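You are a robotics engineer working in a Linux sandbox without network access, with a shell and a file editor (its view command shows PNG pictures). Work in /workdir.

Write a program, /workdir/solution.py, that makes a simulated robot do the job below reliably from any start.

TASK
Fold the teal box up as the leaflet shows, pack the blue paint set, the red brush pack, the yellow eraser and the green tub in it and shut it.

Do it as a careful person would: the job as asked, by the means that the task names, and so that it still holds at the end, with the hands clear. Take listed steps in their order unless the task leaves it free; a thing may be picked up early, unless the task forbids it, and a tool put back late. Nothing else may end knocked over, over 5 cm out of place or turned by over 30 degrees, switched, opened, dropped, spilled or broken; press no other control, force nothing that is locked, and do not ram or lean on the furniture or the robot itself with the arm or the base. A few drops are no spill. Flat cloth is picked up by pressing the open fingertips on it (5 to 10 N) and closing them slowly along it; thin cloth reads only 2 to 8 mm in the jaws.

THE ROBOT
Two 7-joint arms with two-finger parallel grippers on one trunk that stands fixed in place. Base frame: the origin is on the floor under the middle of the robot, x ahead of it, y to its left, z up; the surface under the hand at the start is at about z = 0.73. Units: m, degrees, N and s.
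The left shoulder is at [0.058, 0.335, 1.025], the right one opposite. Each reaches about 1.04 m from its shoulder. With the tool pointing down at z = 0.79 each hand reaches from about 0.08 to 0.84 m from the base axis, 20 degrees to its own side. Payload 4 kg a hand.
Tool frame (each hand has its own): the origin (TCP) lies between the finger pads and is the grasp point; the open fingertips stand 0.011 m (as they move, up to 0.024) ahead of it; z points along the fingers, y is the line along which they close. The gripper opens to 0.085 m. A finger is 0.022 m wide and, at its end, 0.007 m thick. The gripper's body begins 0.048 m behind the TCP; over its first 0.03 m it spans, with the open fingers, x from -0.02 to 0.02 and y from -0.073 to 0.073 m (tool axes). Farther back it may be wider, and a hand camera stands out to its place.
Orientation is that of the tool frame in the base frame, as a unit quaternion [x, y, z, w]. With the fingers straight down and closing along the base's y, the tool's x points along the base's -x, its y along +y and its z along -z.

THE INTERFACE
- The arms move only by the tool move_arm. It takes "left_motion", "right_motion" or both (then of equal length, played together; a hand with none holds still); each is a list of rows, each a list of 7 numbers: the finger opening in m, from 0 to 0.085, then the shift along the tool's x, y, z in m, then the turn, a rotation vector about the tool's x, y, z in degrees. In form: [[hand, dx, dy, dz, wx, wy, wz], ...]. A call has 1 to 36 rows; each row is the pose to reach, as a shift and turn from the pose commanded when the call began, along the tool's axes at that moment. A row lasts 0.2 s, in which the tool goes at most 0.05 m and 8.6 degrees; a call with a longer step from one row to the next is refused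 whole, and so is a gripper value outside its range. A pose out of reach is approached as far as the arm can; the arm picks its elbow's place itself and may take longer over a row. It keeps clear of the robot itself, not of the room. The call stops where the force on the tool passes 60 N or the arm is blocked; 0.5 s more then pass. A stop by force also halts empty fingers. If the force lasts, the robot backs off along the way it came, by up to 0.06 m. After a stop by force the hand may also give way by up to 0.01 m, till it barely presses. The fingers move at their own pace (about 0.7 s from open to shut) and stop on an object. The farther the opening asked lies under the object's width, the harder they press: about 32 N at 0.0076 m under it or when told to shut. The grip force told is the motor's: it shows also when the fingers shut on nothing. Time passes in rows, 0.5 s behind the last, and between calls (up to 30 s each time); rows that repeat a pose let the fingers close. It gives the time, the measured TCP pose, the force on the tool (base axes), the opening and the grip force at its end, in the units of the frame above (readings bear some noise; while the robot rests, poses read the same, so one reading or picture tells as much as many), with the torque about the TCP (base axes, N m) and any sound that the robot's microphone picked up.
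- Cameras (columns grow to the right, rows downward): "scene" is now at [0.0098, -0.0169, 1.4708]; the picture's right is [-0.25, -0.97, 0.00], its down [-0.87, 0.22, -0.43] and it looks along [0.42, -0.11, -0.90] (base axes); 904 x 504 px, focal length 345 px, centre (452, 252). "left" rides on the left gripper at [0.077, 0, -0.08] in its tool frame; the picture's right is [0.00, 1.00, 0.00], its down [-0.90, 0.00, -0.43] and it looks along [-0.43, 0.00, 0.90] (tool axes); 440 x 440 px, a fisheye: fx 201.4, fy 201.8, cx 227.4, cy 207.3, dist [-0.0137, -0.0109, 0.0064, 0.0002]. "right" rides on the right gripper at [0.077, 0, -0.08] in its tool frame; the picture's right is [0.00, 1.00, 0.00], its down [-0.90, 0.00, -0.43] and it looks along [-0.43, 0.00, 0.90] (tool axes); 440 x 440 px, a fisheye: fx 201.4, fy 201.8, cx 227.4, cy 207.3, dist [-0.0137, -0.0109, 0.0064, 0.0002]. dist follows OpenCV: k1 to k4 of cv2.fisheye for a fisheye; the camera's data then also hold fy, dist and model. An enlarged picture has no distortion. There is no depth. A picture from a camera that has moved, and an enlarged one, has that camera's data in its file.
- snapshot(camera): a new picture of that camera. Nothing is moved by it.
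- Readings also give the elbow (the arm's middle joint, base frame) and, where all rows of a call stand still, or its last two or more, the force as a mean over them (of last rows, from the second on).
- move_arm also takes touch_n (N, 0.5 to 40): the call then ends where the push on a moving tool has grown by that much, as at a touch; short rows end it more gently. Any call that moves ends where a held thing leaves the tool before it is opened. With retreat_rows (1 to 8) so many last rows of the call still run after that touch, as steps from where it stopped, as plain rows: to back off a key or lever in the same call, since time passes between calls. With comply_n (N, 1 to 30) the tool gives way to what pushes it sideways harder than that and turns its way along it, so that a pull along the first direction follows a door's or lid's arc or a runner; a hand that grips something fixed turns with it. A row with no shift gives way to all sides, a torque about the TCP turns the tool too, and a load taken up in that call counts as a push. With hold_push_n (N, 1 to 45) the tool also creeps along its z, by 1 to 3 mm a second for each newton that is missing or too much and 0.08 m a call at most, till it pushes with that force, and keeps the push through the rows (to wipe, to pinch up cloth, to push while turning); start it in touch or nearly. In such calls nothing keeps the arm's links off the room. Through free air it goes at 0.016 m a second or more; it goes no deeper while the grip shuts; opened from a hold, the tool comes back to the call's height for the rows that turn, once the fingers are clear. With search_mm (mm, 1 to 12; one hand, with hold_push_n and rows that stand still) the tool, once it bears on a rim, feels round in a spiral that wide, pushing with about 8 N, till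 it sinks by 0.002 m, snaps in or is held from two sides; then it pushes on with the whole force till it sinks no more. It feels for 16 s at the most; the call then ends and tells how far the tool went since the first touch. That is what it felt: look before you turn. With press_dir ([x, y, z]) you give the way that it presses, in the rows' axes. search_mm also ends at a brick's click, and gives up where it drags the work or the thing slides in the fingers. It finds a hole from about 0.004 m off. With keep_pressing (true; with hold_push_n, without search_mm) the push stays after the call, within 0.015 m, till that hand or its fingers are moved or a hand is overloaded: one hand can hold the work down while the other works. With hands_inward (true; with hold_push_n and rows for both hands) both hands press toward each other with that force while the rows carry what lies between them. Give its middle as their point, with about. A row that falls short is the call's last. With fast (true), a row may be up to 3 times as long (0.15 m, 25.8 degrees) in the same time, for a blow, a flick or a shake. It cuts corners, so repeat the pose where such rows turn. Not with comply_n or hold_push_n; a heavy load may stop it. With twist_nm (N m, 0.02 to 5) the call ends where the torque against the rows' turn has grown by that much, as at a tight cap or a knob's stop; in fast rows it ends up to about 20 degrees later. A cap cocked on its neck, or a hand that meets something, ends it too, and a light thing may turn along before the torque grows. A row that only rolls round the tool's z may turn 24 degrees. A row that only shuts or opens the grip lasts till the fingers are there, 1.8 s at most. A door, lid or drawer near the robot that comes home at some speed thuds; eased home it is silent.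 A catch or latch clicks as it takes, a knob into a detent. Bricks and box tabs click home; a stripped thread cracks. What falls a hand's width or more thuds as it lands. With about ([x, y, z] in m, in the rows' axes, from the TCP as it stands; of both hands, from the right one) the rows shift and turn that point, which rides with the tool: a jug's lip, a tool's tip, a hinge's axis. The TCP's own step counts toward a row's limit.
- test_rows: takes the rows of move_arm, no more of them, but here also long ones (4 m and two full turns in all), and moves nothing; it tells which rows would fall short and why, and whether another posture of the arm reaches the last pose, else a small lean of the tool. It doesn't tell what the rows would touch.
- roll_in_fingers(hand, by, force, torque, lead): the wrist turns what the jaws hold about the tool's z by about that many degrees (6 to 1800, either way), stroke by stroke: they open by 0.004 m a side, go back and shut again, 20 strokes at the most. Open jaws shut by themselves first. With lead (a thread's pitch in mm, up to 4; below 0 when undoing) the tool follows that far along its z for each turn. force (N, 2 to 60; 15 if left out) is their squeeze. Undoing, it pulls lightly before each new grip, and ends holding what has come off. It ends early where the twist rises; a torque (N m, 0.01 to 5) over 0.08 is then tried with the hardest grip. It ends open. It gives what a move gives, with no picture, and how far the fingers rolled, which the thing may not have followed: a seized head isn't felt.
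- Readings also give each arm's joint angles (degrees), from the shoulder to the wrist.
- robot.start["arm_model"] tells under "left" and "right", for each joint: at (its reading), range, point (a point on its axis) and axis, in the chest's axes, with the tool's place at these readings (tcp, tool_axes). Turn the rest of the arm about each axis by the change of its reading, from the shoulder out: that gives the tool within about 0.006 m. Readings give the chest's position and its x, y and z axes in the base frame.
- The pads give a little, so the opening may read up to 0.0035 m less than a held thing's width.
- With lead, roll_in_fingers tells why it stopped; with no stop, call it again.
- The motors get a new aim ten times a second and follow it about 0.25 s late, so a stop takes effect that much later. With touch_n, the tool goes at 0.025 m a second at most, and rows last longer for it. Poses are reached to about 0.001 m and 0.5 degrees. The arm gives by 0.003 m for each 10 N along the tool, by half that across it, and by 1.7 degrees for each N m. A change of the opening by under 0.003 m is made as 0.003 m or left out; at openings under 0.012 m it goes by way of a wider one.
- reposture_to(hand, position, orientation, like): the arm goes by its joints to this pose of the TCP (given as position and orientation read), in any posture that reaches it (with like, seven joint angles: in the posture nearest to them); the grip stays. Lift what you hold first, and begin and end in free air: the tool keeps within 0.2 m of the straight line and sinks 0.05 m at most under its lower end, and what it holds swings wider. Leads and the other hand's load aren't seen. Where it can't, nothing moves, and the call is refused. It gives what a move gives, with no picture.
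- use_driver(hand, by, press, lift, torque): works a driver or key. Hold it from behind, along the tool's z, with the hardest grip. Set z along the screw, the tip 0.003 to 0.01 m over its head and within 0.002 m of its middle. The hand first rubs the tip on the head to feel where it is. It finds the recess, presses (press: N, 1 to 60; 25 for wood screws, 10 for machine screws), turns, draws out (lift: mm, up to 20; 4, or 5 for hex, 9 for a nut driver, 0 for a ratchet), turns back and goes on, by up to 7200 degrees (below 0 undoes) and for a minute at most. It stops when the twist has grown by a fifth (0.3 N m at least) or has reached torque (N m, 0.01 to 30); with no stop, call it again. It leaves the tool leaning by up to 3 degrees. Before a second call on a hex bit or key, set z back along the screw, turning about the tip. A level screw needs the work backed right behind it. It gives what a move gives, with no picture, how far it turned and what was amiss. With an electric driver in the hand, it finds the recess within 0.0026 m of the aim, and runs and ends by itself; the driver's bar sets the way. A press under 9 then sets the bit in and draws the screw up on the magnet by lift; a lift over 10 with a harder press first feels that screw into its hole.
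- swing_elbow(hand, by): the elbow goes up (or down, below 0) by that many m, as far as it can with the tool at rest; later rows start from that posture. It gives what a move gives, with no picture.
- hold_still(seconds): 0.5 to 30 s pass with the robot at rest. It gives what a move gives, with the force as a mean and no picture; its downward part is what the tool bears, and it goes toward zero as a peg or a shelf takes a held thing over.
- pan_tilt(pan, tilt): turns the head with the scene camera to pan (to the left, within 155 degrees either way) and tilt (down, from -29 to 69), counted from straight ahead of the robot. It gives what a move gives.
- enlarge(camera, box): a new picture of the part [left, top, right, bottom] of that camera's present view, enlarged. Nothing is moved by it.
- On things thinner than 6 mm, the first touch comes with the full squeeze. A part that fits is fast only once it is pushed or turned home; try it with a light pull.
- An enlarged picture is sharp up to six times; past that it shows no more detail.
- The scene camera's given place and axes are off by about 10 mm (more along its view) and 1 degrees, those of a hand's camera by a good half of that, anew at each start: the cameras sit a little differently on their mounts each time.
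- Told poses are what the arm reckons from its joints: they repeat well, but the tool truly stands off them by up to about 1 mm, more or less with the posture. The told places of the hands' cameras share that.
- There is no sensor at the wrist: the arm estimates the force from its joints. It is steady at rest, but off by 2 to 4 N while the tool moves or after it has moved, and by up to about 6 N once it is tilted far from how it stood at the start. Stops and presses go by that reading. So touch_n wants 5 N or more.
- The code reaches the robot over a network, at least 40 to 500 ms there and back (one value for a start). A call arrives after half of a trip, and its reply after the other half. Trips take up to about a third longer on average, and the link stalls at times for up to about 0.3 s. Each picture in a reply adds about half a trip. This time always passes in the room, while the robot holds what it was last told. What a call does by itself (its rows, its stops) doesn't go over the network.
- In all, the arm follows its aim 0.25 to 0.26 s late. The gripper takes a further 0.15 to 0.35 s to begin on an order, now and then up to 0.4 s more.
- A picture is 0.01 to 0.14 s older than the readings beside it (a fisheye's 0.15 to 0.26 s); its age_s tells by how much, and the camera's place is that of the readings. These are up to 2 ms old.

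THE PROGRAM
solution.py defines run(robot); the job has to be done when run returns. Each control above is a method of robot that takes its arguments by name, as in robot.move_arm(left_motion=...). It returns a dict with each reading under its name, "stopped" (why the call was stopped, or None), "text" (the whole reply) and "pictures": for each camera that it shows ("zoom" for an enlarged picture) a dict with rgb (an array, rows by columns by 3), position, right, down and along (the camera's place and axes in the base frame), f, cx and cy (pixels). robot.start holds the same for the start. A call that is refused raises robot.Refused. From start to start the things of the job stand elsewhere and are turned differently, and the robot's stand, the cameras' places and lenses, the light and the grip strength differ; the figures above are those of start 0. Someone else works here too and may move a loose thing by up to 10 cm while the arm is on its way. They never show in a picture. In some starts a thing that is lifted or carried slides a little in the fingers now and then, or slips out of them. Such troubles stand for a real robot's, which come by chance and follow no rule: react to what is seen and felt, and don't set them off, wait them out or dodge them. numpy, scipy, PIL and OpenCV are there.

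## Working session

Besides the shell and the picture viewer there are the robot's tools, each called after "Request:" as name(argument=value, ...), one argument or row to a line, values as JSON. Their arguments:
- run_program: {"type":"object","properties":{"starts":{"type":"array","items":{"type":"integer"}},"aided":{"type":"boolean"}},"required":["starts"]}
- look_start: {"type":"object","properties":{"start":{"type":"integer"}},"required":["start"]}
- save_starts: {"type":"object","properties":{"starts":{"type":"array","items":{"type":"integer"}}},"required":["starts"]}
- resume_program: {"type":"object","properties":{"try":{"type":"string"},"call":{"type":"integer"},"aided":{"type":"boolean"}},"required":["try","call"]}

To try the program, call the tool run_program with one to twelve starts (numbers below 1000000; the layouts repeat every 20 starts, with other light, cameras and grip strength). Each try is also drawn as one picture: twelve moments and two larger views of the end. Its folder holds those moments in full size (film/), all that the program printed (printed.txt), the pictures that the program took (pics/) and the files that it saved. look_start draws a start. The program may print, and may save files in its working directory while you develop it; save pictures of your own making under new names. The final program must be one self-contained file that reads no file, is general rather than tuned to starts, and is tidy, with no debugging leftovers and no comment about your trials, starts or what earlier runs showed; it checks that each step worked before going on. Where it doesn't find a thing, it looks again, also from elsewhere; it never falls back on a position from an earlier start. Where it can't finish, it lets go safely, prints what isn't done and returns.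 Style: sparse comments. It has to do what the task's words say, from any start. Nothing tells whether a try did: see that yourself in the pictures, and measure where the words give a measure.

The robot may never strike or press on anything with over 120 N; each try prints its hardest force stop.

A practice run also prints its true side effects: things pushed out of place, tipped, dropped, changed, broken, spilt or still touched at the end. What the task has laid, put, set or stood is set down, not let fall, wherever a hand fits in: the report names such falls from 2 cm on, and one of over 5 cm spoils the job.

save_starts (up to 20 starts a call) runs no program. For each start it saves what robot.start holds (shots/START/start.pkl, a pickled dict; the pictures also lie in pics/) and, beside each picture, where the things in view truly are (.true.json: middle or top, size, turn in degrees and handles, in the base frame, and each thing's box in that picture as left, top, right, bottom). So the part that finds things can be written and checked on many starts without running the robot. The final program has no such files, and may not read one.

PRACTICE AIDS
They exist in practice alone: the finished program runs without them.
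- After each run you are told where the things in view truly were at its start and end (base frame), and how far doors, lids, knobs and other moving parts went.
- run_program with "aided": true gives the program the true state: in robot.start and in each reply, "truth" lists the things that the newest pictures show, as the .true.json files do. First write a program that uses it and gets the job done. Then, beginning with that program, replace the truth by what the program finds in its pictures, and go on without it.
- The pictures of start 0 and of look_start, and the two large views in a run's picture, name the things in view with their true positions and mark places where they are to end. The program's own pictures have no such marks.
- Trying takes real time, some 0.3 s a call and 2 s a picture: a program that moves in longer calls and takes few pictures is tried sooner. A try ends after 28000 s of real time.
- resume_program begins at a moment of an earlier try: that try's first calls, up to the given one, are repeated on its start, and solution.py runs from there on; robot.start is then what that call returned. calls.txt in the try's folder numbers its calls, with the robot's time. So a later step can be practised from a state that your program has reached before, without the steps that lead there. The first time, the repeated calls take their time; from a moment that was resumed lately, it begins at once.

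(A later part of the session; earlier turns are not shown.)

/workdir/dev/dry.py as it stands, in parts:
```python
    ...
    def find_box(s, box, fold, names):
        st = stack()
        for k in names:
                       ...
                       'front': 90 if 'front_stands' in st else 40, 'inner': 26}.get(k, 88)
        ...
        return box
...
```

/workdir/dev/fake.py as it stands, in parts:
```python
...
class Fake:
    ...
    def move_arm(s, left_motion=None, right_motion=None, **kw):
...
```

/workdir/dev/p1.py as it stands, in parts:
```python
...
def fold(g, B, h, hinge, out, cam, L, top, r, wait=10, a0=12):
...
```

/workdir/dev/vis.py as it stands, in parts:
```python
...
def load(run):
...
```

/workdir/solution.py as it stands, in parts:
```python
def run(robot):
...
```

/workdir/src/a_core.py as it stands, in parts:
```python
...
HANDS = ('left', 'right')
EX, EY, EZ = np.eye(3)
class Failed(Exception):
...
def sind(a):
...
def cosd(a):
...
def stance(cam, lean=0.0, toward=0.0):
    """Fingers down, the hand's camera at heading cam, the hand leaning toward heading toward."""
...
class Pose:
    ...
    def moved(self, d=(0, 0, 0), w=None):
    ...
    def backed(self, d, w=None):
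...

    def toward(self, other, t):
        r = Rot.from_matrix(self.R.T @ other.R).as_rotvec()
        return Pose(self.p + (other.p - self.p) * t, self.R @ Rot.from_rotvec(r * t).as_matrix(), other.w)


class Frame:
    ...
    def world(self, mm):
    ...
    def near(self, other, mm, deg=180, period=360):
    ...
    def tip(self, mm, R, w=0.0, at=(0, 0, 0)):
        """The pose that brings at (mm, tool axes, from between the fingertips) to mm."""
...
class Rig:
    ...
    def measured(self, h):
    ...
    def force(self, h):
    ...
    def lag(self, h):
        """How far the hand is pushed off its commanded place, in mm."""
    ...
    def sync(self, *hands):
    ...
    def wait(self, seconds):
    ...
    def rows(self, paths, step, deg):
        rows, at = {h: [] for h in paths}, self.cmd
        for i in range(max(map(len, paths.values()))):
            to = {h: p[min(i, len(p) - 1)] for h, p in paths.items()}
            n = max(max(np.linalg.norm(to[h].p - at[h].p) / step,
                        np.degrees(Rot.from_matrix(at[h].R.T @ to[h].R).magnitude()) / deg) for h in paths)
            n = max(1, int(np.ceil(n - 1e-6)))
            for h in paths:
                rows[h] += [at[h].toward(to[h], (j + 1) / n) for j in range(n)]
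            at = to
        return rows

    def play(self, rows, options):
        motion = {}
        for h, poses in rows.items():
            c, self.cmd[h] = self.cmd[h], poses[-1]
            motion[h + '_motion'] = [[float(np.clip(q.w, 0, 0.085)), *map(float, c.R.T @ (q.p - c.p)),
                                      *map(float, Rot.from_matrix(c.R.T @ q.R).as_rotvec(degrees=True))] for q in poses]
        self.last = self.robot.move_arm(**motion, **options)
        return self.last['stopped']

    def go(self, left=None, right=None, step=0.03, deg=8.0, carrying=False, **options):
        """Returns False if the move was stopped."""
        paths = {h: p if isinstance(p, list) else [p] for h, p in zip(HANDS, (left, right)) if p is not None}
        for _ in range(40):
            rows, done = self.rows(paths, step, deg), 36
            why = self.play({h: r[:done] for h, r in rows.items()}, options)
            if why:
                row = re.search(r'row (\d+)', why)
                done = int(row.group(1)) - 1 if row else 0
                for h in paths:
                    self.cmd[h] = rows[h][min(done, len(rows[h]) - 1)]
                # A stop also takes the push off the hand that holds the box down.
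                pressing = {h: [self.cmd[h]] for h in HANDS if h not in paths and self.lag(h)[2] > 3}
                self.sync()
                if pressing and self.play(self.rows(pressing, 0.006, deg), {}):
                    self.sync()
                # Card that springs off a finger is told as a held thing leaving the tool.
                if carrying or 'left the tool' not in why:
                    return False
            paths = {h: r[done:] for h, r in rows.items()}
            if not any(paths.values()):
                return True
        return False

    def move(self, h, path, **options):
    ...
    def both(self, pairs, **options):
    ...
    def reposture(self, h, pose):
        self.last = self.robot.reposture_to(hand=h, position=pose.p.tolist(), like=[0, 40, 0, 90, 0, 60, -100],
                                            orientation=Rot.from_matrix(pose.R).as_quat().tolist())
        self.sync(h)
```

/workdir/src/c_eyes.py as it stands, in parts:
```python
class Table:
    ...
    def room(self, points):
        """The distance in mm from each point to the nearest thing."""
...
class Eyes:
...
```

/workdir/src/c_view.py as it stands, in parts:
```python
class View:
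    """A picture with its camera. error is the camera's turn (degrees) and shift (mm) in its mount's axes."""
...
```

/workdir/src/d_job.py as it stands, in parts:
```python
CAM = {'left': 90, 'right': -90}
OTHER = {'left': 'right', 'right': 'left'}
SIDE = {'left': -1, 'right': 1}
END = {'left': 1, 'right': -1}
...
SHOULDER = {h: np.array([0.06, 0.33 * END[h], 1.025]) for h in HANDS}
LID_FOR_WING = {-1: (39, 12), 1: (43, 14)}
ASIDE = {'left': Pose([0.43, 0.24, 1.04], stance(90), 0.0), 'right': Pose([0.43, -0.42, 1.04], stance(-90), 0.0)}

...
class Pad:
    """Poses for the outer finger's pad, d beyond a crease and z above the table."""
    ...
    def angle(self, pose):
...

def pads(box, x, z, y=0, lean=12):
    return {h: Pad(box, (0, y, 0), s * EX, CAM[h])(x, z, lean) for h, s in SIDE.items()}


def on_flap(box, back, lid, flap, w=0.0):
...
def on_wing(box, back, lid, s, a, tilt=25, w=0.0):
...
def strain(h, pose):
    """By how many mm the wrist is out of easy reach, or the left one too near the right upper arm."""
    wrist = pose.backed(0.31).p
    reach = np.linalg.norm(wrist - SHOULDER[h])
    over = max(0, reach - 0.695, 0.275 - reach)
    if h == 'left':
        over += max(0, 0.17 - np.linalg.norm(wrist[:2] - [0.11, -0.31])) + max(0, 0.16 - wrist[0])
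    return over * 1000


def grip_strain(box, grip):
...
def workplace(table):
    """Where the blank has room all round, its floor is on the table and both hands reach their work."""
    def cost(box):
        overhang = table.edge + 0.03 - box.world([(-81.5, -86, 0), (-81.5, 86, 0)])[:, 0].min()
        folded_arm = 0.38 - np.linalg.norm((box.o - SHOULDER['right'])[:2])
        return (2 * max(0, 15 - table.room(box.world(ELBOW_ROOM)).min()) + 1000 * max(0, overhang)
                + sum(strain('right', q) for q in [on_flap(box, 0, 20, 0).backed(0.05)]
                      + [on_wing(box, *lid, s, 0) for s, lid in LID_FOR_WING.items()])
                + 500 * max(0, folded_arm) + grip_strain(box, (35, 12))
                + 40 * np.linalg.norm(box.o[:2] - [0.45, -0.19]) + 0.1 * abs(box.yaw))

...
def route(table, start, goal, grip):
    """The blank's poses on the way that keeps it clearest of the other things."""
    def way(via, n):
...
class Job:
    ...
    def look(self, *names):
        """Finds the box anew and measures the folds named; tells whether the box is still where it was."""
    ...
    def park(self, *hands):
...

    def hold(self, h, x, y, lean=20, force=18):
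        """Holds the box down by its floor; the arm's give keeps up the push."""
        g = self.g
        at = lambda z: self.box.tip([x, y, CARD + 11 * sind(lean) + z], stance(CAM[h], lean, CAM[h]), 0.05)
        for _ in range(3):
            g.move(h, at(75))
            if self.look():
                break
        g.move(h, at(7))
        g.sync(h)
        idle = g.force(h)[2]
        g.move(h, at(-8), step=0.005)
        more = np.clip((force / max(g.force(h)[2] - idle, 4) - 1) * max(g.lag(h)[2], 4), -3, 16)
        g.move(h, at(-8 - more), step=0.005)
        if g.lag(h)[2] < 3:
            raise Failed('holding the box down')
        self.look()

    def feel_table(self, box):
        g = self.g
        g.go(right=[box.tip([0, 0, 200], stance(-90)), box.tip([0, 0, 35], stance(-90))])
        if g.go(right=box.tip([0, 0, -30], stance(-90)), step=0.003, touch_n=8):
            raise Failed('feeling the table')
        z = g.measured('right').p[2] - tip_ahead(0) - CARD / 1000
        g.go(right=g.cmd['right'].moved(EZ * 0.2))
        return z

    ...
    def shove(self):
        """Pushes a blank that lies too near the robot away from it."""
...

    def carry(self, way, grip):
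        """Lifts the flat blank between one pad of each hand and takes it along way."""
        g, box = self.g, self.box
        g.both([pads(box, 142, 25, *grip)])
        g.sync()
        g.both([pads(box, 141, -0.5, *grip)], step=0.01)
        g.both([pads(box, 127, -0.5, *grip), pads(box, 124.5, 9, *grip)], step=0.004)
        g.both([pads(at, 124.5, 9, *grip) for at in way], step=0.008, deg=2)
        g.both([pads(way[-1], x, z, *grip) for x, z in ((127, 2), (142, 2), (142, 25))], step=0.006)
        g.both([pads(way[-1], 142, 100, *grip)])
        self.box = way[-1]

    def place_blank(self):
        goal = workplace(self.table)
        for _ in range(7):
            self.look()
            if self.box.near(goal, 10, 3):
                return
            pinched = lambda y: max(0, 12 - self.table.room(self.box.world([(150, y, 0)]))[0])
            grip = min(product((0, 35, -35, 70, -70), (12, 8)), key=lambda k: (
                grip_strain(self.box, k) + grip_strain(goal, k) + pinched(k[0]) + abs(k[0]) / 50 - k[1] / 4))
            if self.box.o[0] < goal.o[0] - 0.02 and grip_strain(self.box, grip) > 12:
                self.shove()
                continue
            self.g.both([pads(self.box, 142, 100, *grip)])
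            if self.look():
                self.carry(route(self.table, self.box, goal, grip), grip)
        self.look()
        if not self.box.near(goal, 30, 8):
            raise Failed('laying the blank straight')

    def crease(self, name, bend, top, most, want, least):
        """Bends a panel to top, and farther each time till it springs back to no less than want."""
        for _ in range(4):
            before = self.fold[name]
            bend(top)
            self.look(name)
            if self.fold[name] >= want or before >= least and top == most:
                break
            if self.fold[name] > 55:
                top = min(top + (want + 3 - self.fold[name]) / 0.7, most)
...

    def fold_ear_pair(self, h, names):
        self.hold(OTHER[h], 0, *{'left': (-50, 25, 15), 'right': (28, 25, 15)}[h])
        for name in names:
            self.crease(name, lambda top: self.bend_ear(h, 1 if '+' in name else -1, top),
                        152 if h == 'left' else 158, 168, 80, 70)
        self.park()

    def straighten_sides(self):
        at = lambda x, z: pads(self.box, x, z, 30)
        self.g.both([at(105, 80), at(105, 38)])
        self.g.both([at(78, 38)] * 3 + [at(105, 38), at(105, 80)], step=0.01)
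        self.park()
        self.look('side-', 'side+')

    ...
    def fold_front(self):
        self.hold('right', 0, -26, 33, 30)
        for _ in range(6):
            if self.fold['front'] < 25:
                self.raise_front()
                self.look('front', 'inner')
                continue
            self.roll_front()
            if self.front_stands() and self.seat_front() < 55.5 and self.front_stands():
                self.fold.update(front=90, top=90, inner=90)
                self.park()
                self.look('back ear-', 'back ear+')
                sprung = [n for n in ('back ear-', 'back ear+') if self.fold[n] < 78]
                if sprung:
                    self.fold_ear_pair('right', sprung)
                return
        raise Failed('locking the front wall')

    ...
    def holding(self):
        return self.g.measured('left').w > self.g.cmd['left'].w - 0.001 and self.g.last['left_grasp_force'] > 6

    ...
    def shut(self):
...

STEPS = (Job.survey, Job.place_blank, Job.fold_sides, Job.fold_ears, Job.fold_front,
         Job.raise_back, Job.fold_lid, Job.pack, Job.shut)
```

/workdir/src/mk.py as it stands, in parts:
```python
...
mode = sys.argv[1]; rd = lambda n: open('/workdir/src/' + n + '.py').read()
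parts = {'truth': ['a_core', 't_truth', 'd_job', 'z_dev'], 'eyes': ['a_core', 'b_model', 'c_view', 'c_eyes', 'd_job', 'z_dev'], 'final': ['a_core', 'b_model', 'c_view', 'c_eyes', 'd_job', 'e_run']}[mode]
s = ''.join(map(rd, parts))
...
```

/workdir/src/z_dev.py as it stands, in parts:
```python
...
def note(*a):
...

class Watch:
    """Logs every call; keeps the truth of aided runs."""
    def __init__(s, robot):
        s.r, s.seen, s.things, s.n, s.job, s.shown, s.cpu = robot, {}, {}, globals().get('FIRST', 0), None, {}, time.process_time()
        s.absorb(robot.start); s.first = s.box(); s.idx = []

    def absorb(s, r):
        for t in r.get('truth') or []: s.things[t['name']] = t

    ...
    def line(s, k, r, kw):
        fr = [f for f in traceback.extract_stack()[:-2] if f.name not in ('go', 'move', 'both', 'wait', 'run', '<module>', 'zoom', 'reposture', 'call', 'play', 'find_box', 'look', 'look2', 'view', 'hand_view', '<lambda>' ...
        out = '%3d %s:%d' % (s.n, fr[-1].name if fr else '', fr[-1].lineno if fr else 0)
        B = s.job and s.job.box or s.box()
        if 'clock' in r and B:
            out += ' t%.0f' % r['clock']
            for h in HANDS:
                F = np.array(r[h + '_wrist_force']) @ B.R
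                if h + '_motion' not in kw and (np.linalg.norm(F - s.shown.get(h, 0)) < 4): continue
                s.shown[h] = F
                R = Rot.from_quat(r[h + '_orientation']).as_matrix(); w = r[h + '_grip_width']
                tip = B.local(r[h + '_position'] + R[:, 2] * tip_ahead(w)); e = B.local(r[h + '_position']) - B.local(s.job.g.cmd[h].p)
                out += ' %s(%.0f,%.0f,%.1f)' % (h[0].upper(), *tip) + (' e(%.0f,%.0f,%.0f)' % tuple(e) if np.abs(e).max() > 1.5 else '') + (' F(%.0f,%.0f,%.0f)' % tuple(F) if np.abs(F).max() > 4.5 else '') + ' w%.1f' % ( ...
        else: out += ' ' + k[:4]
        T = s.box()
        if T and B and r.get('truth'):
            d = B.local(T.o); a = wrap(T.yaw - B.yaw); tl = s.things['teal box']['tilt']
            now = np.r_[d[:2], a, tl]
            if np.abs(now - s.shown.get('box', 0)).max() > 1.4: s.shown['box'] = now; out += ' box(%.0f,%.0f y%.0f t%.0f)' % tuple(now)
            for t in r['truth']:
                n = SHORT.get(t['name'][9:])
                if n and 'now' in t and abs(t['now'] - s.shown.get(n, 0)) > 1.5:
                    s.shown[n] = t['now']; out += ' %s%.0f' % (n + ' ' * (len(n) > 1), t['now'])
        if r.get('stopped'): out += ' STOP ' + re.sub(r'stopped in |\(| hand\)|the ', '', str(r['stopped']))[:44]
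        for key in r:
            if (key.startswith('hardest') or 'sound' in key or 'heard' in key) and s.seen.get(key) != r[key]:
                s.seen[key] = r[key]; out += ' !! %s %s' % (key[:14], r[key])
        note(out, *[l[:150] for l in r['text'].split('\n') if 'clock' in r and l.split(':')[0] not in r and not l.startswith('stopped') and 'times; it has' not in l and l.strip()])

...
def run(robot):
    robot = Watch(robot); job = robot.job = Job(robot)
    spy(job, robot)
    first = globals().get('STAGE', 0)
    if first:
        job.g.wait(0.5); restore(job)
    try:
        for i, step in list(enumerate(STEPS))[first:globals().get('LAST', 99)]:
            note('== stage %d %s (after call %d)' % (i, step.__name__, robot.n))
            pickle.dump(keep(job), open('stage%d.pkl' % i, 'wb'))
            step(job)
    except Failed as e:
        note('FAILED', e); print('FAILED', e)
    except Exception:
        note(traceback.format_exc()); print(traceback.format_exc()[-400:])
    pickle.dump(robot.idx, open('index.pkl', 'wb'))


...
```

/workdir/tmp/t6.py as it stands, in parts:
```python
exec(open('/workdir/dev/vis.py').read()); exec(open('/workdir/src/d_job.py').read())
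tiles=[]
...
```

```bash
cd /workdir; cp -r src tmp/src_046; python3 - <<'E'
import re
def sub(path, a, b, n=1):
    s = open(path).read(); assert s.count(a) >= 1, (path, a); assert n == 0 or s.count(a) == n, (path, a, s.count(a)); open(path, 'w').write(s.replace(a, b))
A, J = 'src/a_core.py', 'src/d_job.py'
sub(A, '''        self.last = self.robot.move_arm(**motion, **options)
        return self.last['stopped']
''', '''        self.last = self.robot.move_arm(**motion, **options)
        short = any(np.linalg.norm(self.lag(h)) > 8 + np.linalg.norm(self.force(h))
                    or self.measured(h).angle(self.cmd[h]) > 15 for h in rows)
        return self.last['stopped'] or short and 'out of reach'
''')
sub(A, '''    def toward(self, other, t):
        r = Rot.from_matrix(self.R.T''', '''    def angle(self, other):
        return np.degrees(Rot.from_matrix(self.R.T @ other.R).magnitude())

    def toward(self, other, t):
        r = Rot.from_matrix(self.R.T''')
sub(A, '''            n = max(max(np.linalg.norm(to[h].p - at[h].p) / step,
                        np.degrees(Rot.from_matrix(at[h].R.T @ to[h].R).magnitude()) / deg) for h in paths)
''', '''            n = max(max(np.linalg.norm(to[h].p - at[h].p) / step, at[h].angle(to[h]) / deg) for h in paths)
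''')
sub(A, '"""Returns False if the move was stopped."""', '"""Returns False if the move was stopped or fell short."""')
sub(A, 'like=[0, 40, 0, 90, 0, 60, -100]', 'like=[0, 40, 0, 90, 0, 60, 0]')
sub(J, "Pose([0.43, 0.24, 1.04], stance(90), 0.0)", "Pose([0.43, 0.24, 1.04], stance(0), 0.0)")
sub(J, '''def pads(box, x, z, y=0, lean=12):
    return {h: Pad(box, (0, y, 0), s * EX, CAM[h])(x, z, lean) for h, s in SIDE.items()}
''', '''def pads(box, x, z, y=0, lean=12, cams=(-90, -90)):
    return {h: Pad(box, (0, y, 0), SIDE[h] * EX, cam)(x, z, lean) for h, cam in zip(HANDS, cams)}
''')
sub(J, '''    """By how many mm the wrist is out of easy reach, or the left one too near the right upper arm."""
    wrist = pose.backed(0.31).p
    reach = np.linalg.norm(wrist - SHOULDER[h])
    over = max(0, reach - 0.695, 0.275 - reach)
    if h == 'left':
        over += max(0, 0.17 - np.linalg.norm(wrist[:2] - [0.11, -0.31])) + max(0, 0.16 - wrist[0])
''', '''    """By how many mm the wrist is out of easy reach or roll, or the left one too near the right upper arm."""
    wrist = pose.backed(0.31).p
    arm = wrist - SHOULDER[h]
    reach, roll = np.linalg.norm(arm), np.arctan2(*pose.R[1::-1, 0]) - np.arctan2(*arm[1::-1])
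    over = max(0, reach - 0.695, 0.275 - reach) + 0.1 * max(0, abs(roll) - 3)
    if h == 'left':
        over += max(0, 0.155 - np.linalg.norm(wrist[:2] - [0.11, -0.31])) + max(0, 0.15 - wrist[0])
''')
sub(J, '''    def hold(self, h, x, y, lean=20, force=18):
        """Holds the box down by its floor; the arm's give keeps up the push."""
        g = self.g
        at = lambda z: self.box.tip([x, y, CARD + 11 * sind(lean) + z], stance(CAM[h], lean, CAM[h]), 0.05)
''', '''    def hold(self, h, x, y, lean=20, force=18, brace=(0, 0, 0)):
        """Holds the box down by its floor, braced against a push to come; the arm's give keeps up the force."""
        g = self.g
        at = lambda z: self.box.tip([x, y, CARD + 11 * sind(lean) + z], stance(CAM[h], lean, CAM[h]), 0.05)
''')
sub(J, '''        g.move(h, at(-8 - more), step=0.005)
        if g.lag''', '''        g.move(h, [at(-8 - more), at(-8 - more).moved(self.box.R @ brace / 1000)], step=0.005)
        if g.lag''')
s = open(J).read()
a, b = s.index('    def carry(self'), s.index('    def fold_ear_pair(')
s = s[:a] + '''    def carry(self, way, grip):
        """Squeezes the flat blank between one pad of each hand and slides it along way."""
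        g, box = self.g, self.box
        if g.both([pads(box, 142, 25, *grip)]):
            g.sync()
            g.both([pads(box, 141, 0.3, *grip)], step=0.01)
            g.both([pads(box, 128, 0.3, *grip), pads(box, 124.5, 6, *grip)], step=0.004)
            sag = {h: g.lag(h)[2] for h in HANDS}
            # The pads skim the table, and hop over its front edge.
            skim = lambda h, q: q.moved(EZ * (1.3 - sag[h] + 3 * (abs(q.p[0] - self.table.edge) < 0.025)) / 1000)
            if g.both([{h: skim(h, q) for h, q in pads(at, 124.5, 0, *grip).items()} for at in way], step=0.008, deg=2):
                self.box = way[-1]
        apart = {h: [g.cmd[h].moved(self.box.R @ [s * 17.5, 0, z] / 1000) for z in (0, 20)] for h, s in SIDE.items()}
        g.go(**apart, step=0.006)
        g.go(**{h: g.cmd[h].moved(EZ * 0.06) for h in HANDS})

    def place_blank(self):
        goal = workplace(self.table)
        for _ in range(7):
            self.look()
            if self.box.near(goal, 10, 3):
                break
            pinched = lambda y: max(0, 12 - self.table.room(self.box.world([(150, y, 0)]))[0])
            grip = min(product((0, 35, -35, 70, -70), (12, 8)), key=lambda k: (
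                grip_strain(self.box, k) + grip_strain(goal, k) + pinched(k[0]) + abs(k[0]) / 50 - k[1] / 4))
            cramped = self.box.o[0] < goal.o[0] - 0.02
            if cramped and grip_strain(self.box, grip) > 12 or not self.g.both([pads(self.box, 142, 70, *grip)]) and cramped:
                self.shove()
            elif self.look():
                self.carry(route(self.table, self.box, goal, grip), grip)
        self.g.go(left=self.box.tip([-100, 120, 130], stance(0), 0.03))
        self.look()
        if not self.box.near(goal, 30, 8):
            raise Failed('laying the blank straight')

    def crease(self, name, bend, top, most, want, least, *also):
        """Bends a panel to top, and farther each time till it springs back to no less than want."""
        for _ in range(4):
            before = self.fold[name]
            if before >= want:
                break
            bend(top)
            self.look(*also, name)
            if before >= least and top == most:
                break
            if self.fold[name] > 55:
                top = min(top + (want + 3 - self.fold[name]) / 0.7, most)
        if self.fold[name] < least:
            raise Failed('folding the ' + name.rstrip('+-'))

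    def crack(self, h, pad, length):
        """Starts a flat panel up by its edge, pushing hard enough along it that the pad can't slip."""
        g = self.g
        for r in length - np.array([14, 17, 20]):
            g.move(h, pad(length + 9, 25))
            g.sync(h)
            g.move(h, [pad(length + 8, 0), pad(length - 7, 0)], step=0.006)
            g.move(h, [pad(r * cosd(a), 2 + r * sind(a)) for a in np.linspace(0, 62, 5)], step=0.003)
            lifted = g.lag(h) @ self.box.R @ pad.out > 1.5
            if lifted:
                g.wait(3)
            g.move(h, [pad(length + 9, 35), pad(length + 9, 25)], step=0.015)
            if lifted:
                break
        g.sync(h)

    def bend_side(self, h, name, top):
        g, s = self.g, SIDE[h]
        g.move(h, Pad(self.box, [s * 81.5, END[h] * 35, 0], s * EX, CAM[h])(60, 90))
        self.hold(OTHER[h], -s * 18, -END[h] * 55, force=30, brace=({-1: -6, 1: 2}[s], 0, 0))
        pad = Pad(self.box, [s * 81.5, END[h] * 35, 0], s * EX, CAM[h])
        edge = lambda a: pad(51.2 * cosd(a) - 7, 1 + 46 * (sind(a) - sind(12)))
        face = lambda a: pad(40 * cosd(a), 1.3 + 40 * sind(a), 15)
        if self.fold[name] < 9:
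            self.crack(h, pad, 51.2)
        else:
            g.move(h, [pad(60, 90), pad(60, 30)])
        if self.fold[name] < 55:
            g.move(h, [pad(59, 1), pad(45, 1)], step=0.007)
            g.move(h, [edge(a) for a in (24, 36, 48, 60)], step=0.005)
        aim = top + 6
        g.move(h, [face(a) for a in np.linspace(80, aim, 6)], step=0.008)
        for _ in range(3):
            short = top - pad.angle(g.measured(h))
            if short < 1.5:
                break
            aim = min(aim + 2.2 * short, top + 30)
            g.move(h, face(aim), step=0.005)
        g.wait(10)
        g.move(h, [face(a) for a in np.linspace(aim, 80, 4)[1:]] + [pad(20, 80)], step=0.015)
        self.park()

    def fold_sides(self):
        for h, name, top in zip(HANDS, ('side-', 'side+'), (145, 141)):
            self.crease(name, lambda top: self.bend_side(h, name, top), top, 154, 81, 74)

    def bend_ear(self, h, s, top):
        g, e = self.g, END[h]

        def at(a, off=0, up=0):
            along, normal = np.array([-s * sind(a), e * cosd(a), 0]), np.array([s * cosd(a), e * sind(a), 0])
            half = 1.3 + abs(normal @ R[:, 0]) * 11 + abs(normal @ R[:, 1]) * 10
            return self.box.tip([s * 81.5, e * 83.3, 14 + up] + along * 44 + normal * (half + off), R)

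        for lean in (0, 6, 12, 18):
            R = stance(0, lean, 90) if h == 'left' else stance(0, lean / 2, 0)
            if strain(h, at(-15, 16)) < 5:
                break
        g.move(h, [at(-15, 16, 70), at(-15, 16)])
        g.move(h, [at(a) for a in np.linspace(-10, top, 11)], step=0.015)
        g.wait(7)
        g.move(h, [at(a) for a in np.linspace(top, 65, 5)] + [at(65, 0, 70)], step=0.02)
        g.move(h, self.box.tip([0, e * 190, 110], stance(0)))

''' + s[b:]
open(J, 'w').write(s)
sub(J, '''                        152 if h == 'left' else 158, 168, 80, 70)''', '''                        152 if h == 'left' else 158, 168, 80, 70, PANELS[name].parent)''')
sub(J, "at = lambda x, z: pads(self.box, x, z, 30)", "at = lambda x, z: pads(self.box, x, z, 30, cams=CAM.values())")
sub(J, "self.hold('right', 0, -26, 33, 30)", "self.hold('right', 0, -26, 33, 30, (0, 3, 0))")
sub(J, '''    def feel_table(self, box):''', '''    def let_go(self):
        """Sets down what the left hand carries, frees both hands and takes them aside."""
        g = self.g
        g.sync()
        if self.holding():
            g.go(left=g.cmd['left'].moved(EZ * -0.15), touch_n=8, carrying=True)
        for h in HANDS:
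            q = g.cmd[h].moved(w=g.measured(h).w + 0.012)
            high = q.backed(0.05).p
            g.move(h, [q, q, q, q.backed(0.05), Pose([*high[:2], max(high[2], 0.97)], q.R, q.w)], step=0.02)
        for h in HANDS:
            if not g.move(h, ASIDE[h]):
                g.reposture(h, ASIDE[h])
        g.sync()

    def feel_table(self, box):''')
sub(J, '''        return self.g.measured('left').w > self.g.cmd['left'].w - 0.001 and self.g.last['left_grasp_force'] > 6''',
 '''        width = self.g.measured('left').w
        return width > max(0.01, self.g.cmd['left'].w - 0.001) and self.g.last['left_grasp_force'] > 6''')
s = open(J).read()
s = s[:s.index('STEPS = (')].rstrip() + '\n'
open(J, 'w').write(s)
open('src/e_run.py', 'w').write('''

STEPS = (('find the blank', Job.survey), ('lay it straight', Job.place_blank), ('fold the sides up', Job.fold_sides),
         ('fold the ears in', Job.fold_ears), ('roll the front wall over', Job.fold_front),
         ('raise the back wall', Job.raise_back), ("fold the lid's wings and flap", Job.fold_lid),
         ('pack the goods', Job.pack), ('shut the box', Job.shut))


def attempt(job, step):
    """Tries a step up to three times, with the hands taken clear after each failure."""
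    for _ in range(3):
        try:
            step(job)
            return True
        except (Failed, job.robot.Refused) as trouble:
            print('Trouble:', trouble)
        try:
            job.let_go()
        except job.robot.Refused as trouble:
            print('Trouble:', trouble)
    return False


def run(robot):
    job = Job(robot)
    for i, (_, step) in enumerate(STEPS):
        if not attempt(job, step):
            print('Not done:', '; '.join(name for name, _ in STEPS[i:]))
            return
    print('The box is folded, packed and shut.')
''')
Z = 'src/z_dev.py'
sub(Z, '''        for i, step in list(enumerate(STEPS))''', '''        for i, (_, step) in list(enumerate(STEPS))''')
sub(Z, '''            step(job)
    except Failed as e:
        note('FAILED', e); print('FAILED', e)
''', '''            if not attempt(job, step): print('GAVE UP', step.__name__); break
''')
sub(Z, '''class Watch:''', '''def print(*a, say=print, **k):
    if not k: note('PRINT', *a)
    say(*a, **k)


class Watch:''')
sub(Z, "'hand_view', '<lambda>')", "'hand_view', '<lambda>', 'attempt')")
sub('src/mk.py', "'d_job', 'z_dev'], 'final'", "'d_job', 'e_run', 'z_dev'], 'final'")
E
python3 src/mk.py eyes; cat tmp/t6.py | head -30; cat tmp/t8.py
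```

```text
1334 lines
exec(open('/workdir/dev/vis.py').read()); exec(open('/workdir/src/d_job.py').read())
tiles=[]
class R:
    def snapshot(s,camera): return {'pictures':{camera:st['pictures'][camera]}}
for n in range(20):
    st=pickle.load(open(f'/workdir/shots/{n}/start.pkl','rb'))
    e=Eyes(R()); b=e.find_blank(0.73); tb=Table(e.scene,0.73); t=time.time(); goal=workplace(tb)
    pinched = lambda y: max(0, 12 - tb.room(b.world([(150, y, 0)]))[0])
    grip = min(product((0, 35, -35, 70, -70), (12, 8)), key=lambda k: (grip_strain(b, k) + grip_strain(goal, k) + pinched(k[0]) + abs(k[0]) / 50 - k[1] / 4))
    way=route(tb,b,goal,grip)
    print(n,'%.1fs'%(time.time()-t),b.o[:2].round(2),round(b.yaw),'->',goal.o[:2].round(2),goal.yaw,'room %.0f edge %.0f'%(tb.room(goal.world(ELBOW_ROOM)).min(),(goal.o[0]-tb.edge)*1000),grip,'strain %.0f %.0f pinch %.0f way %.0f'%(grip_strain(b,grip),grip_strain(goal,(35,12)),pinched(grip[0]),min(tb.room(w.world(RIM)).min() for w in way)))
exec(open('/workdir/dev/vis.py').read())
d='/workdir/runs/'+sys.argv[1]; I=load(sys.argv[1]); k=pickle.load(open(d+'/stage1.pkl','rb')); print('edge',k['table']['edge'],{c:np.round(e,1).tolist() for c,e in k['error'].items()})
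ims=[]
for n in map(int,sys.argv[2:]):
    i=[i for i in I if i['n']==n][0]; v=View(i['pic'],np.array(k['error'][i['camera']]),i['mount'])
    b,s=v.refine(i['box'],i['fold']); f,m=v.refine(v.search(i['box'],i['fold']),i['fold']); print(n,s,m,i['box'].local(b.o).round(),i['box'].local(f.o).round())
    ims.append(draw(v,i['box'],i['fold']))
cv2.imwrite('/workdir/tmp/a.png',np.hstack(ims))
```

```bash
cd /workdir; python3 tmp/t6.py; python3 dev/dry.py 1 10 16 4 2>&1 | cut -c1-200; cat dev/vis.py
```

```text
0 0.8s [ 0.54 -0.23] -33 -> [ 0.45 -0.19] 0 room 79 edge 115 (0, 12) strain 0 0 pinch 0 way 52
1 0.8s [ 0.46 -0.24] -38 -> [ 0.45 -0.19] 0 room 38 edge 235 (0, 12) strain 0 0 pinch 0 way 41
2 0.8s [ 0.5  -0.11] 10 -> [ 0.45 -0.19] 0 room 85 edge 160 (0, 12) strain 0 0 pinch 0 way 42
3 0.8s [ 0.49 -0.12] -17 -> [ 0.45 -0.19] 0 room 30 edge 180 (0, 12) strain 0 0 pinch 0 way 17
4 0.8s [ 0.4  -0.18] -10 -> [ 0.4  -0.15] 6 room 15 edge 210 (0, 12) strain 0 0 pinch 0 way 33
5 0.9s [ 0.39 -0.08] -8 -> [ 0.42 -0.19] 0 room 16 edge 195 (0, 12) strain 0 0 pinch 0 way 49
6 0.9s [ 0.44 -0.29] -24 -> [ 0.45 -0.21] 0 room 20 edge 220 (0, 12) strain 0 0 pinch 0 way 23
7 0.9s [ 0.49 -0.15] 9 -> [ 0.45 -0.19] 0 room 96 edge 180 (0, 12) strain 0 0 pinch 0 way 48
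8 0.9s [ 0.45 -0.16] -16 -> [ 0.45 -0.19] 0 room 30 edge 235 (0, 12) strain 0 0 pinch 0 way 50
9 0.9s [ 0.5  -0.22] -37 -> [ 0.45 -0.19] 0 room 64 edge 175 (0, 12) strain 0 0 pinch 0 way 26
10 0.9s [ 0.53 -0.13] 25 -> [ 0.5  -0.24] -12 room 70 edge 125 (0, 8) strain 0 0 pinch 0 way 20
11 0.9s [ 0.56 -0.18] -38 -> [ 0.5  -0.24] -12 room 130 edge 120 (0, 12) strain 0 0 pinch 0 way 86
12 0.9s [ 0.5  -0.26] 24 -> [ 0.45 -0.19] 0 room 65 edge 185 (35, 12) strain 0 0 pinch 0 way 25
13 0.9s [ 0.42 -0.16] -11 -> [ 0.43 -0.19] 0 room 20 edge 220 (0, 12) strain 0 0 pinch 0 way 6
14 0.9s [ 0.57 -0.16] 7 -> [ 0.46 -0.18] 0 room 75 edge 120 (-70, 8) strain 11 0 pinch 0 way 24
15 0.9s [ 0.5  -0.07] -5 -> [ 0.45 -0.19] 0 room 51 edge 180 (0, 12) strain 0 0 pinch 0 way 12
16 0.8s [ 0.35 -0.14] 24 -> [ 0.44 -0.19] 0 room 15 edge 260 (70, 8) strain 0 0 pinch 0 way 34
17 0.8s [ 0.48 -0.16] 26 -> [ 0.45 -0.19] 0 room 95 edge 150 (0, 12) strain 0 0 pinch 0 way 62
18 0.8s [ 0.56 -0.19] -38 -> [ 0.45 -0.19] 0 room 120 edge 125 (0, 12) strain 0 0 pinch 0 way 11
19 0.8s [ 0.53 -0.16] 2 -> [ 0.45 -0.19] 0 room 111 edge 115 (0, 12) strain 0 0 pinch 0 way 75
dry 1 227 calls, 647 s
call 82 wrist left 0.719 attempt:1186>fold_ears:901>fold_ear_pair:889>crease:813><lambda>:889>bend_ear:880>play:132
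call 133 wrist left 0.713 attempt:1186>fold_front:961>roll_front:932>play:132
call 137 wrist left 0.709 attempt:1186>fold_front:961>roll_front:934>play:132
call 186 wrist left 0.709 attempt:1186>pack:1137>put:1110>play:132
call 187 wrist left 0.709 attempt:1186>pack:1137>put:1114>play:132
call 188 wrist left 0.709 attempt:1186>pack:1137>put:1120>play:132
call 189 wrist left 0.708 attempt:1186>pack:1137>put:1122>play:132
call 190 wrist left 0.713 attempt:1186>pack:1146>park:692>play:132
dry 10 228 calls, 656 s
dry 16 227 calls, 646 s
call 92 hands 14 mm attempt:1186>fold_ears:902>fold_ear_pair:889>crease:813><lambda>:889>bend_ear:881>play:132
dry 4 227 calls, 649 s
import pickle, glob, json, sys, time, os
for n in ('a_core', 'b_model', 'c_view', 'c_eyes'):
    if os.path.exists('/workdir/src/%s.py' % n): exec(open('/workdir/src/%s.py' % n).read())
TRUE = {'side-': 'right side', 'side+': 'left side', 'front ear-': 'right front ear', 'front ear+': 'left front ear', 'back ear-': 'right back ear',
        'back ear+': 'left back ear', 'front': 'front wall', 'top': 'wall top', 'inner': 'inner wall', 'back': 'back wall', 'lid': 'lid',
        'flap': 'lid flap', 'wing-': 'right lid wing', 'wing+': 'left lid wing'}
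def load(run):
    d = '/workdir/runs/' + run; I = pickle.load(open(d + '/index.pkl', 'rb'))
    F = [f for f in sorted(glob.glob(d + '/pics/*.png')) if not os.path.basename(f).startswith('000')]
    assert len(F) == len(I), (len(F), len(I))
    for i, f in zip(I, F):
        i['file'] = f; i['pic'] = dict(i['cam'], rgb=cv2.imread(f)[..., ::-1].copy())
        t = i['things'].get('teal box')
        i['box'] = t and Frame([*t['centre'][:2], 0.73], wrap(t['yaw'] + 180))
        i['fold'] = {k: i['things'].get('teal box ' + v, {}).get('now', 0.0) for k, v in TRUE.items()}; i['fold']['floor'] = 0
        h = i['kw'].get('camera'); i['camera'] = h
        i['mount'] = np.eye(3) if h == 'scene' else Rot.from_quat(i['last'][h + '_orientation']).as_matrix()
    return I
def draw(view, box, fold, k=1):
    im = cv2.resize(view.picture['rgb'][..., ::-1], None, fx=k, fy=k, interpolation=cv2.INTER_CUBIC)
    for u, v in (view.project(outline(box, fold, view.eye)[0]) + 0.5) * k - 0.5: cv2.circle(im, (int(round(u)), int(round(v))), 1, (0, 0, 255), -1)
    return im
def cal(I):
    use = [I[7]] + [I[5]] * 0 + I[6:7] + I[1:6]
    views = [(i['camera'], View(i['pic'], np.zeros(6), i['mount'])) for i in [I[8], I[6]] + I[1:6]]
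    T = I[1]['box']
    return views, T, calibrate(Frame(T.o + [0.015, -0.02, 0], T.yaw + 2), views)
```

```bash
cd /workdir; cat > tmp/t9.py <<'E'
exec(open('/workdir/dev/vis.py').read()); exec(open('/workdir/src/d_job.py').read())
d=lambda h,q: np.linalg.norm(q.backed(0.31).p-SHOULDER[h])
for x in (0.48,0.5):
  for y in (-0.16,-0.19,-0.215,-0.24):
    for yaw in (0,-6,-12,-18):
        b=Frame([x,y,0.73],yaw)
        print(x,y,yaw,'R flap %.3f w- %.3f w+ %.3f'%(d('right',on_flap(b,0,20,0).backed(0.05)),*[d('right',on_wing(b,*lid,s,0)) for s,lid in LID_FOR_WING.items()]),
          'L ear %.3f roll %.3f put %.3f'%(d('left',b.tip([121,118,14],stance(0,18,90))),d('left',b.tip([0,55,20],stance(90,-13,90),0.05)),d('left',b.tip([0,-57,70],stance(0,-14,0),0.02))))
E
python3 tmp/t9.py
```

```text
0.48 -0.16 0 R flap 0.662 w- 0.287 w+ 0.705 L ear 0.605 roll 0.662 put 0.651
0.48 -0.16 -6 R flap 0.617 w- 0.242 w+ 0.675 L ear 0.631 roll 0.661 put 0.641
0.48 -0.16 -12 R flap 0.571 w- 0.198 w+ 0.644 L ear 0.657 roll 0.659 put 0.631
0.48 -0.16 -18 R flap 0.524 w- 0.154 w+ 0.611 L ear 0.683 roll 0.657 put 0.621
0.48 -0.19 0 R flap 0.685 w- 0.311 w+ 0.713 L ear 0.619 roll 0.685 put 0.677
0.48 -0.19 -6 R flap 0.641 w- 0.267 w+ 0.685 L ear 0.645 roll 0.684 put 0.666
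0.48 -0.19 -12 R flap 0.596 w- 0.223 w+ 0.655 L ear 0.671 roll 0.683 put 0.656
0.48 -0.19 -18 R flap 0.551 w- 0.180 w+ 0.624 L ear 0.697 roll 0.681 put 0.646
0.48 -0.215 0 R flap 0.704 w- 0.332 w+ 0.721 L ear 0.632 roll 0.705 put 0.698
0.48 -0.215 -6 R flap 0.662 w- 0.289 w+ 0.694 L ear 0.658 roll 0.704 put 0.688
0.48 -0.215 -12 R flap 0.618 w- 0.245 w+ 0.665 L ear 0.684 roll 0.702 put 0.678
0.48 -0.215 -18 R flap 0.574 w- 0.202 w+ 0.635 L ear 0.710 roll 0.701 put 0.667
0.48 -0.24 0 R flap 0.724 w- 0.353 w+ 0.730 L ear 0.645 roll 0.725 put 0.720
0.48 -0.24 -6 R flap 0.683 w- 0.310 w+ 0.704 L ear 0.671 roll 0.724 put 0.709
0.48 -0.24 -12 R flap 0.640 w- 0.267 w+ 0.677 L ear 0.697 roll 0.723 put 0.699
0.48 -0.24 -18 R flap 0.597 w- 0.225 w+ 0.647 L ear 0.723 roll 0.721 put 0.689
0.5 -0.16 0 R flap 0.675 w- 0.299 w+ 0.724 L ear 0.623 roll 0.675 put 0.662
0.5 -0.16 -6 R flap 0.628 w- 0.254 w+ 0.694 L ear 0.649 roll 0.673 put 0.652
0.5 -0.16 -12 R flap 0.581 w- 0.208 w+ 0.662 L ear 0.675 roll 0.672 put 0.641
0.5 -0.16 -18 R flap 0.533 w- 0.163 w+ 0.629 L ear 0.700 roll 0.670 put 0.632
0.5 -0.19 0 R flap 0.697 w- 0.322 w+ 0.732 L ear 0.637 roll 0.698 put 0.687
0.5 -0.19 -6 R flap 0.652 w- 0.277 w+ 0.704 L ear 0.663 roll 0.696 put 0.677
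0.5 -0.19 -12 R flap 0.606 w- 0.232 w+ 0.673 L ear 0.689 roll 0.695 put 0.666
0.5 -0.19 -18 R flap 0.559 w- 0.187 w+ 0.641 L ear 0.714 roll 0.693 put 0.656
0.5 -0.215 0 R flap 0.717 w- 0.342 w+ 0.740 L ear 0.649 roll 0.717 put 0.708
0.5 -0.215 -6 R flap 0.673 w- 0.298 w+ 0.712 L ear 0.675 roll 0.716 put 0.698
0.5 -0.215 -12 R flap 0.628 w- 0.253 w+ 0.683 L ear 0.701 roll 0.714 put 0.688
0.5 -0.215 -18 R flap 0.582 w- 0.208 w+ 0.652 L ear 0.727 roll 0.713 put 0.677
0.5 -0.24 0 R flap 0.736 w- 0.363 w+ 0.748 L ear 0.662 roll 0.737 put 0.729
0.5 -0.24 -6 R flap 0.693 w- 0.319 w+ 0.722 L ear 0.688 roll 0.736 put 0.719
0.5 -0.24 -12 R flap 0.649 w- 0.275 w+ 0.694 L ear 0.714 roll 0.734 put 0.709
0.5 -0.24 -18 R flap 0.604 w- 0.230 w+ 0.664 L ear 0.740 roll 0.733 put 0.699
```

```bash
cd /workdir; cat > tmp/sub.py <<'E'
def sub(path, a, b, n=1):
    path = {'A': 'a_core', 'B': 'b_model', 'V': 'c_view', 'E': 'c_eyes', 'J': 'd_job', 'R': 'e_run', 'Z': 'z_dev'}[path]; path = '/workdir/src/%s.py' % path
    s = open(path).read(); assert s.count(a) >= 1, (path, a); assert n == 0 or s.count(a) == n, (path, a, s.count(a)); open(path, 'w').write(s.replace(a, b))
def between(path, a, b, new):
    path = {'A': 'a_core', 'B': 'b_model', 'V': 'c_view', 'E': 'c_eyes', 'J': 'd_job', 'R': 'e_run', 'Z': 'z_dev'}[path]; path = '/workdir/src/%s.py' % path
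    s = open(path).read(); i = s.index(a); j = s.index(b, i) if b else len(s); open(path, 'w').write(s[:i] + new + s[j:])
E
python3 - <<'E'
exec(open('/workdir/tmp/sub.py').read())
sub('J', '''                + 500 * max(0, folded_arm)''', '''                + sum(strain('left', box.tip(*q)) for q in (([0, 80, 20], stance(90, -13, 90)), ([121, 118, 14], stance(0, 18, 90))))
                + 500 * max(0, folded_arm)''')
E
python3 tmp/t6.py | cut -c1-80 | sed -n '5p;11,12p;15p'
cat > tmp/t10.py <<'E'
exec(open('/workdir/dev/vis.py').read())
for run in sys.argv[1:]:
    d='/workdir/runs/'+run; I=load(run); k=pickle.load(open(d+'/stage1.pkl','rb'))
    for i in I:
        if 'crease' in i['where'] and 'fold_ear_pair' in i['where']:
            v=View(i['pic'],np.array(k['error']['scene']))
            e=Eyes(None); e.zoom=lambda *a: v; out=''
            for ear in ('front ear-','front ear+','back ear-','back ear+'):
                side='side'+ear[-1]; f=dict(i['fold']); f[ear]=0; f[side]=84
                b=e.find_box(i['box'],f,(side,ear)); out+=' | %.0f/%.0f %.0f/%.0f'%(f[side],i['fold'][side],f[ear],i['fold'][ear])
            print(run,i['n'],out)
E
python3 tmp/t10.py 046_start1 046_start10
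```

```text
4 1.0s [ 0.4  -0.18] -10 -> [ 0.4  -0.15] 6 room 15 edge 210 (0, 12) strain 0 0 
10 1.0s [ 0.53 -0.13] 25 -> [ 0.5  -0.21] -9 room 66 edge 125 (0, 8) strain 0 0 
11 1.0s [ 0.56 -0.18] -38 -> [ 0.5  -0.21] -9 room 122 edge 120 (0, 12) strain 0
14 1.0s [ 0.57 -0.16] 7 -> [ 0.46 -0.18] 0 room 75 edge 120 (-70, 8) strain 11 0
```

```bash
cd /workdir; sed -i "s/if 'crease' in i\['where'\] and 'fold_ear_pair' in i\['where'\]:/if 'crease' in i['where'] and i['fold']['front ear-']>20:/" tmp/t10.py; python3 tmp/t10.py 046_start1 046_start10
```

```text
046_start1 111  | 77/77 86/87 | 86/86 -10/-9 | 77/77 -1/-1 | 86/86 85/-9
046_start1 117  | 77/77 87/87 | 119/126 -1/0 | 77/77 -1/-1 | 118/126 80/-9
046_start1 118  | 77/77 87/87 | 119/126 -1/0 | 77/77 -1/-1 | 118/126 79/-9
046_start1 132  | 78/78 87/87 | 86/86 53/0 | 78/78 89/88 | 86/86 -10/-9
046_start1 138  | 78/78 87/87 | 79/79 54/0 | 78/78 89/88 | 79/79 91/90
046_start10 133  | 78/78 86/88 | 86/86 -11/-11 | 78/78 -1/-1 | 86/86 92/-11
046_start10 141  | 78/78 86/87 | 86/86 1/2 | 78/78 -1/-1 | 86/86 116/-10
046_start10 142  | 78/78 86/87 | 86/86 1/2 | 78/78 -1/-1 | 86/86 116/-10
046_start10 152  | 78/78 86/87 | 87/86 1/2 | 78/78 -1/-1 | 87/86 125/-10
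046_start10 153  | 78/78 86/87 | 87/86 1/2 | 78/78 -1/-1 | 87/86 -40/-10
046_start10 161  | 79/78 87/87 | 87/86 1/2 | 79/78 -0/-1 | 87/86 -11/-10
046_start10 162  | 79/78 87/87 | 87/86 1/2 | 79/78 -0/-1 | 87/86 -11/-10Traceback (most recent call last):
  File "/workdir/tmp/t10.py", line 10, in <module>
    b=e.find_box(i['box'],f,(side,ear)); out+=' | %.0f/%.0f %.0f/%.0f'%(f[side],i['fold'][side],f[ear],i['fold'][ear])
  File "<string>", line 95, in find_box
Failed: finding the box
```

```bash
cd /workdir; python3 src/mk.py eyes; python3 dev/dry.py 10 16 2>&1 | cut -c1-200
```

```text
1335 lines
call 132 wrist left 0.710 attempt:1187>fold_front:962>roll_front:933>play:132
dry 10 227 calls, 650 s
dry 16 227 calls, 646 s
```

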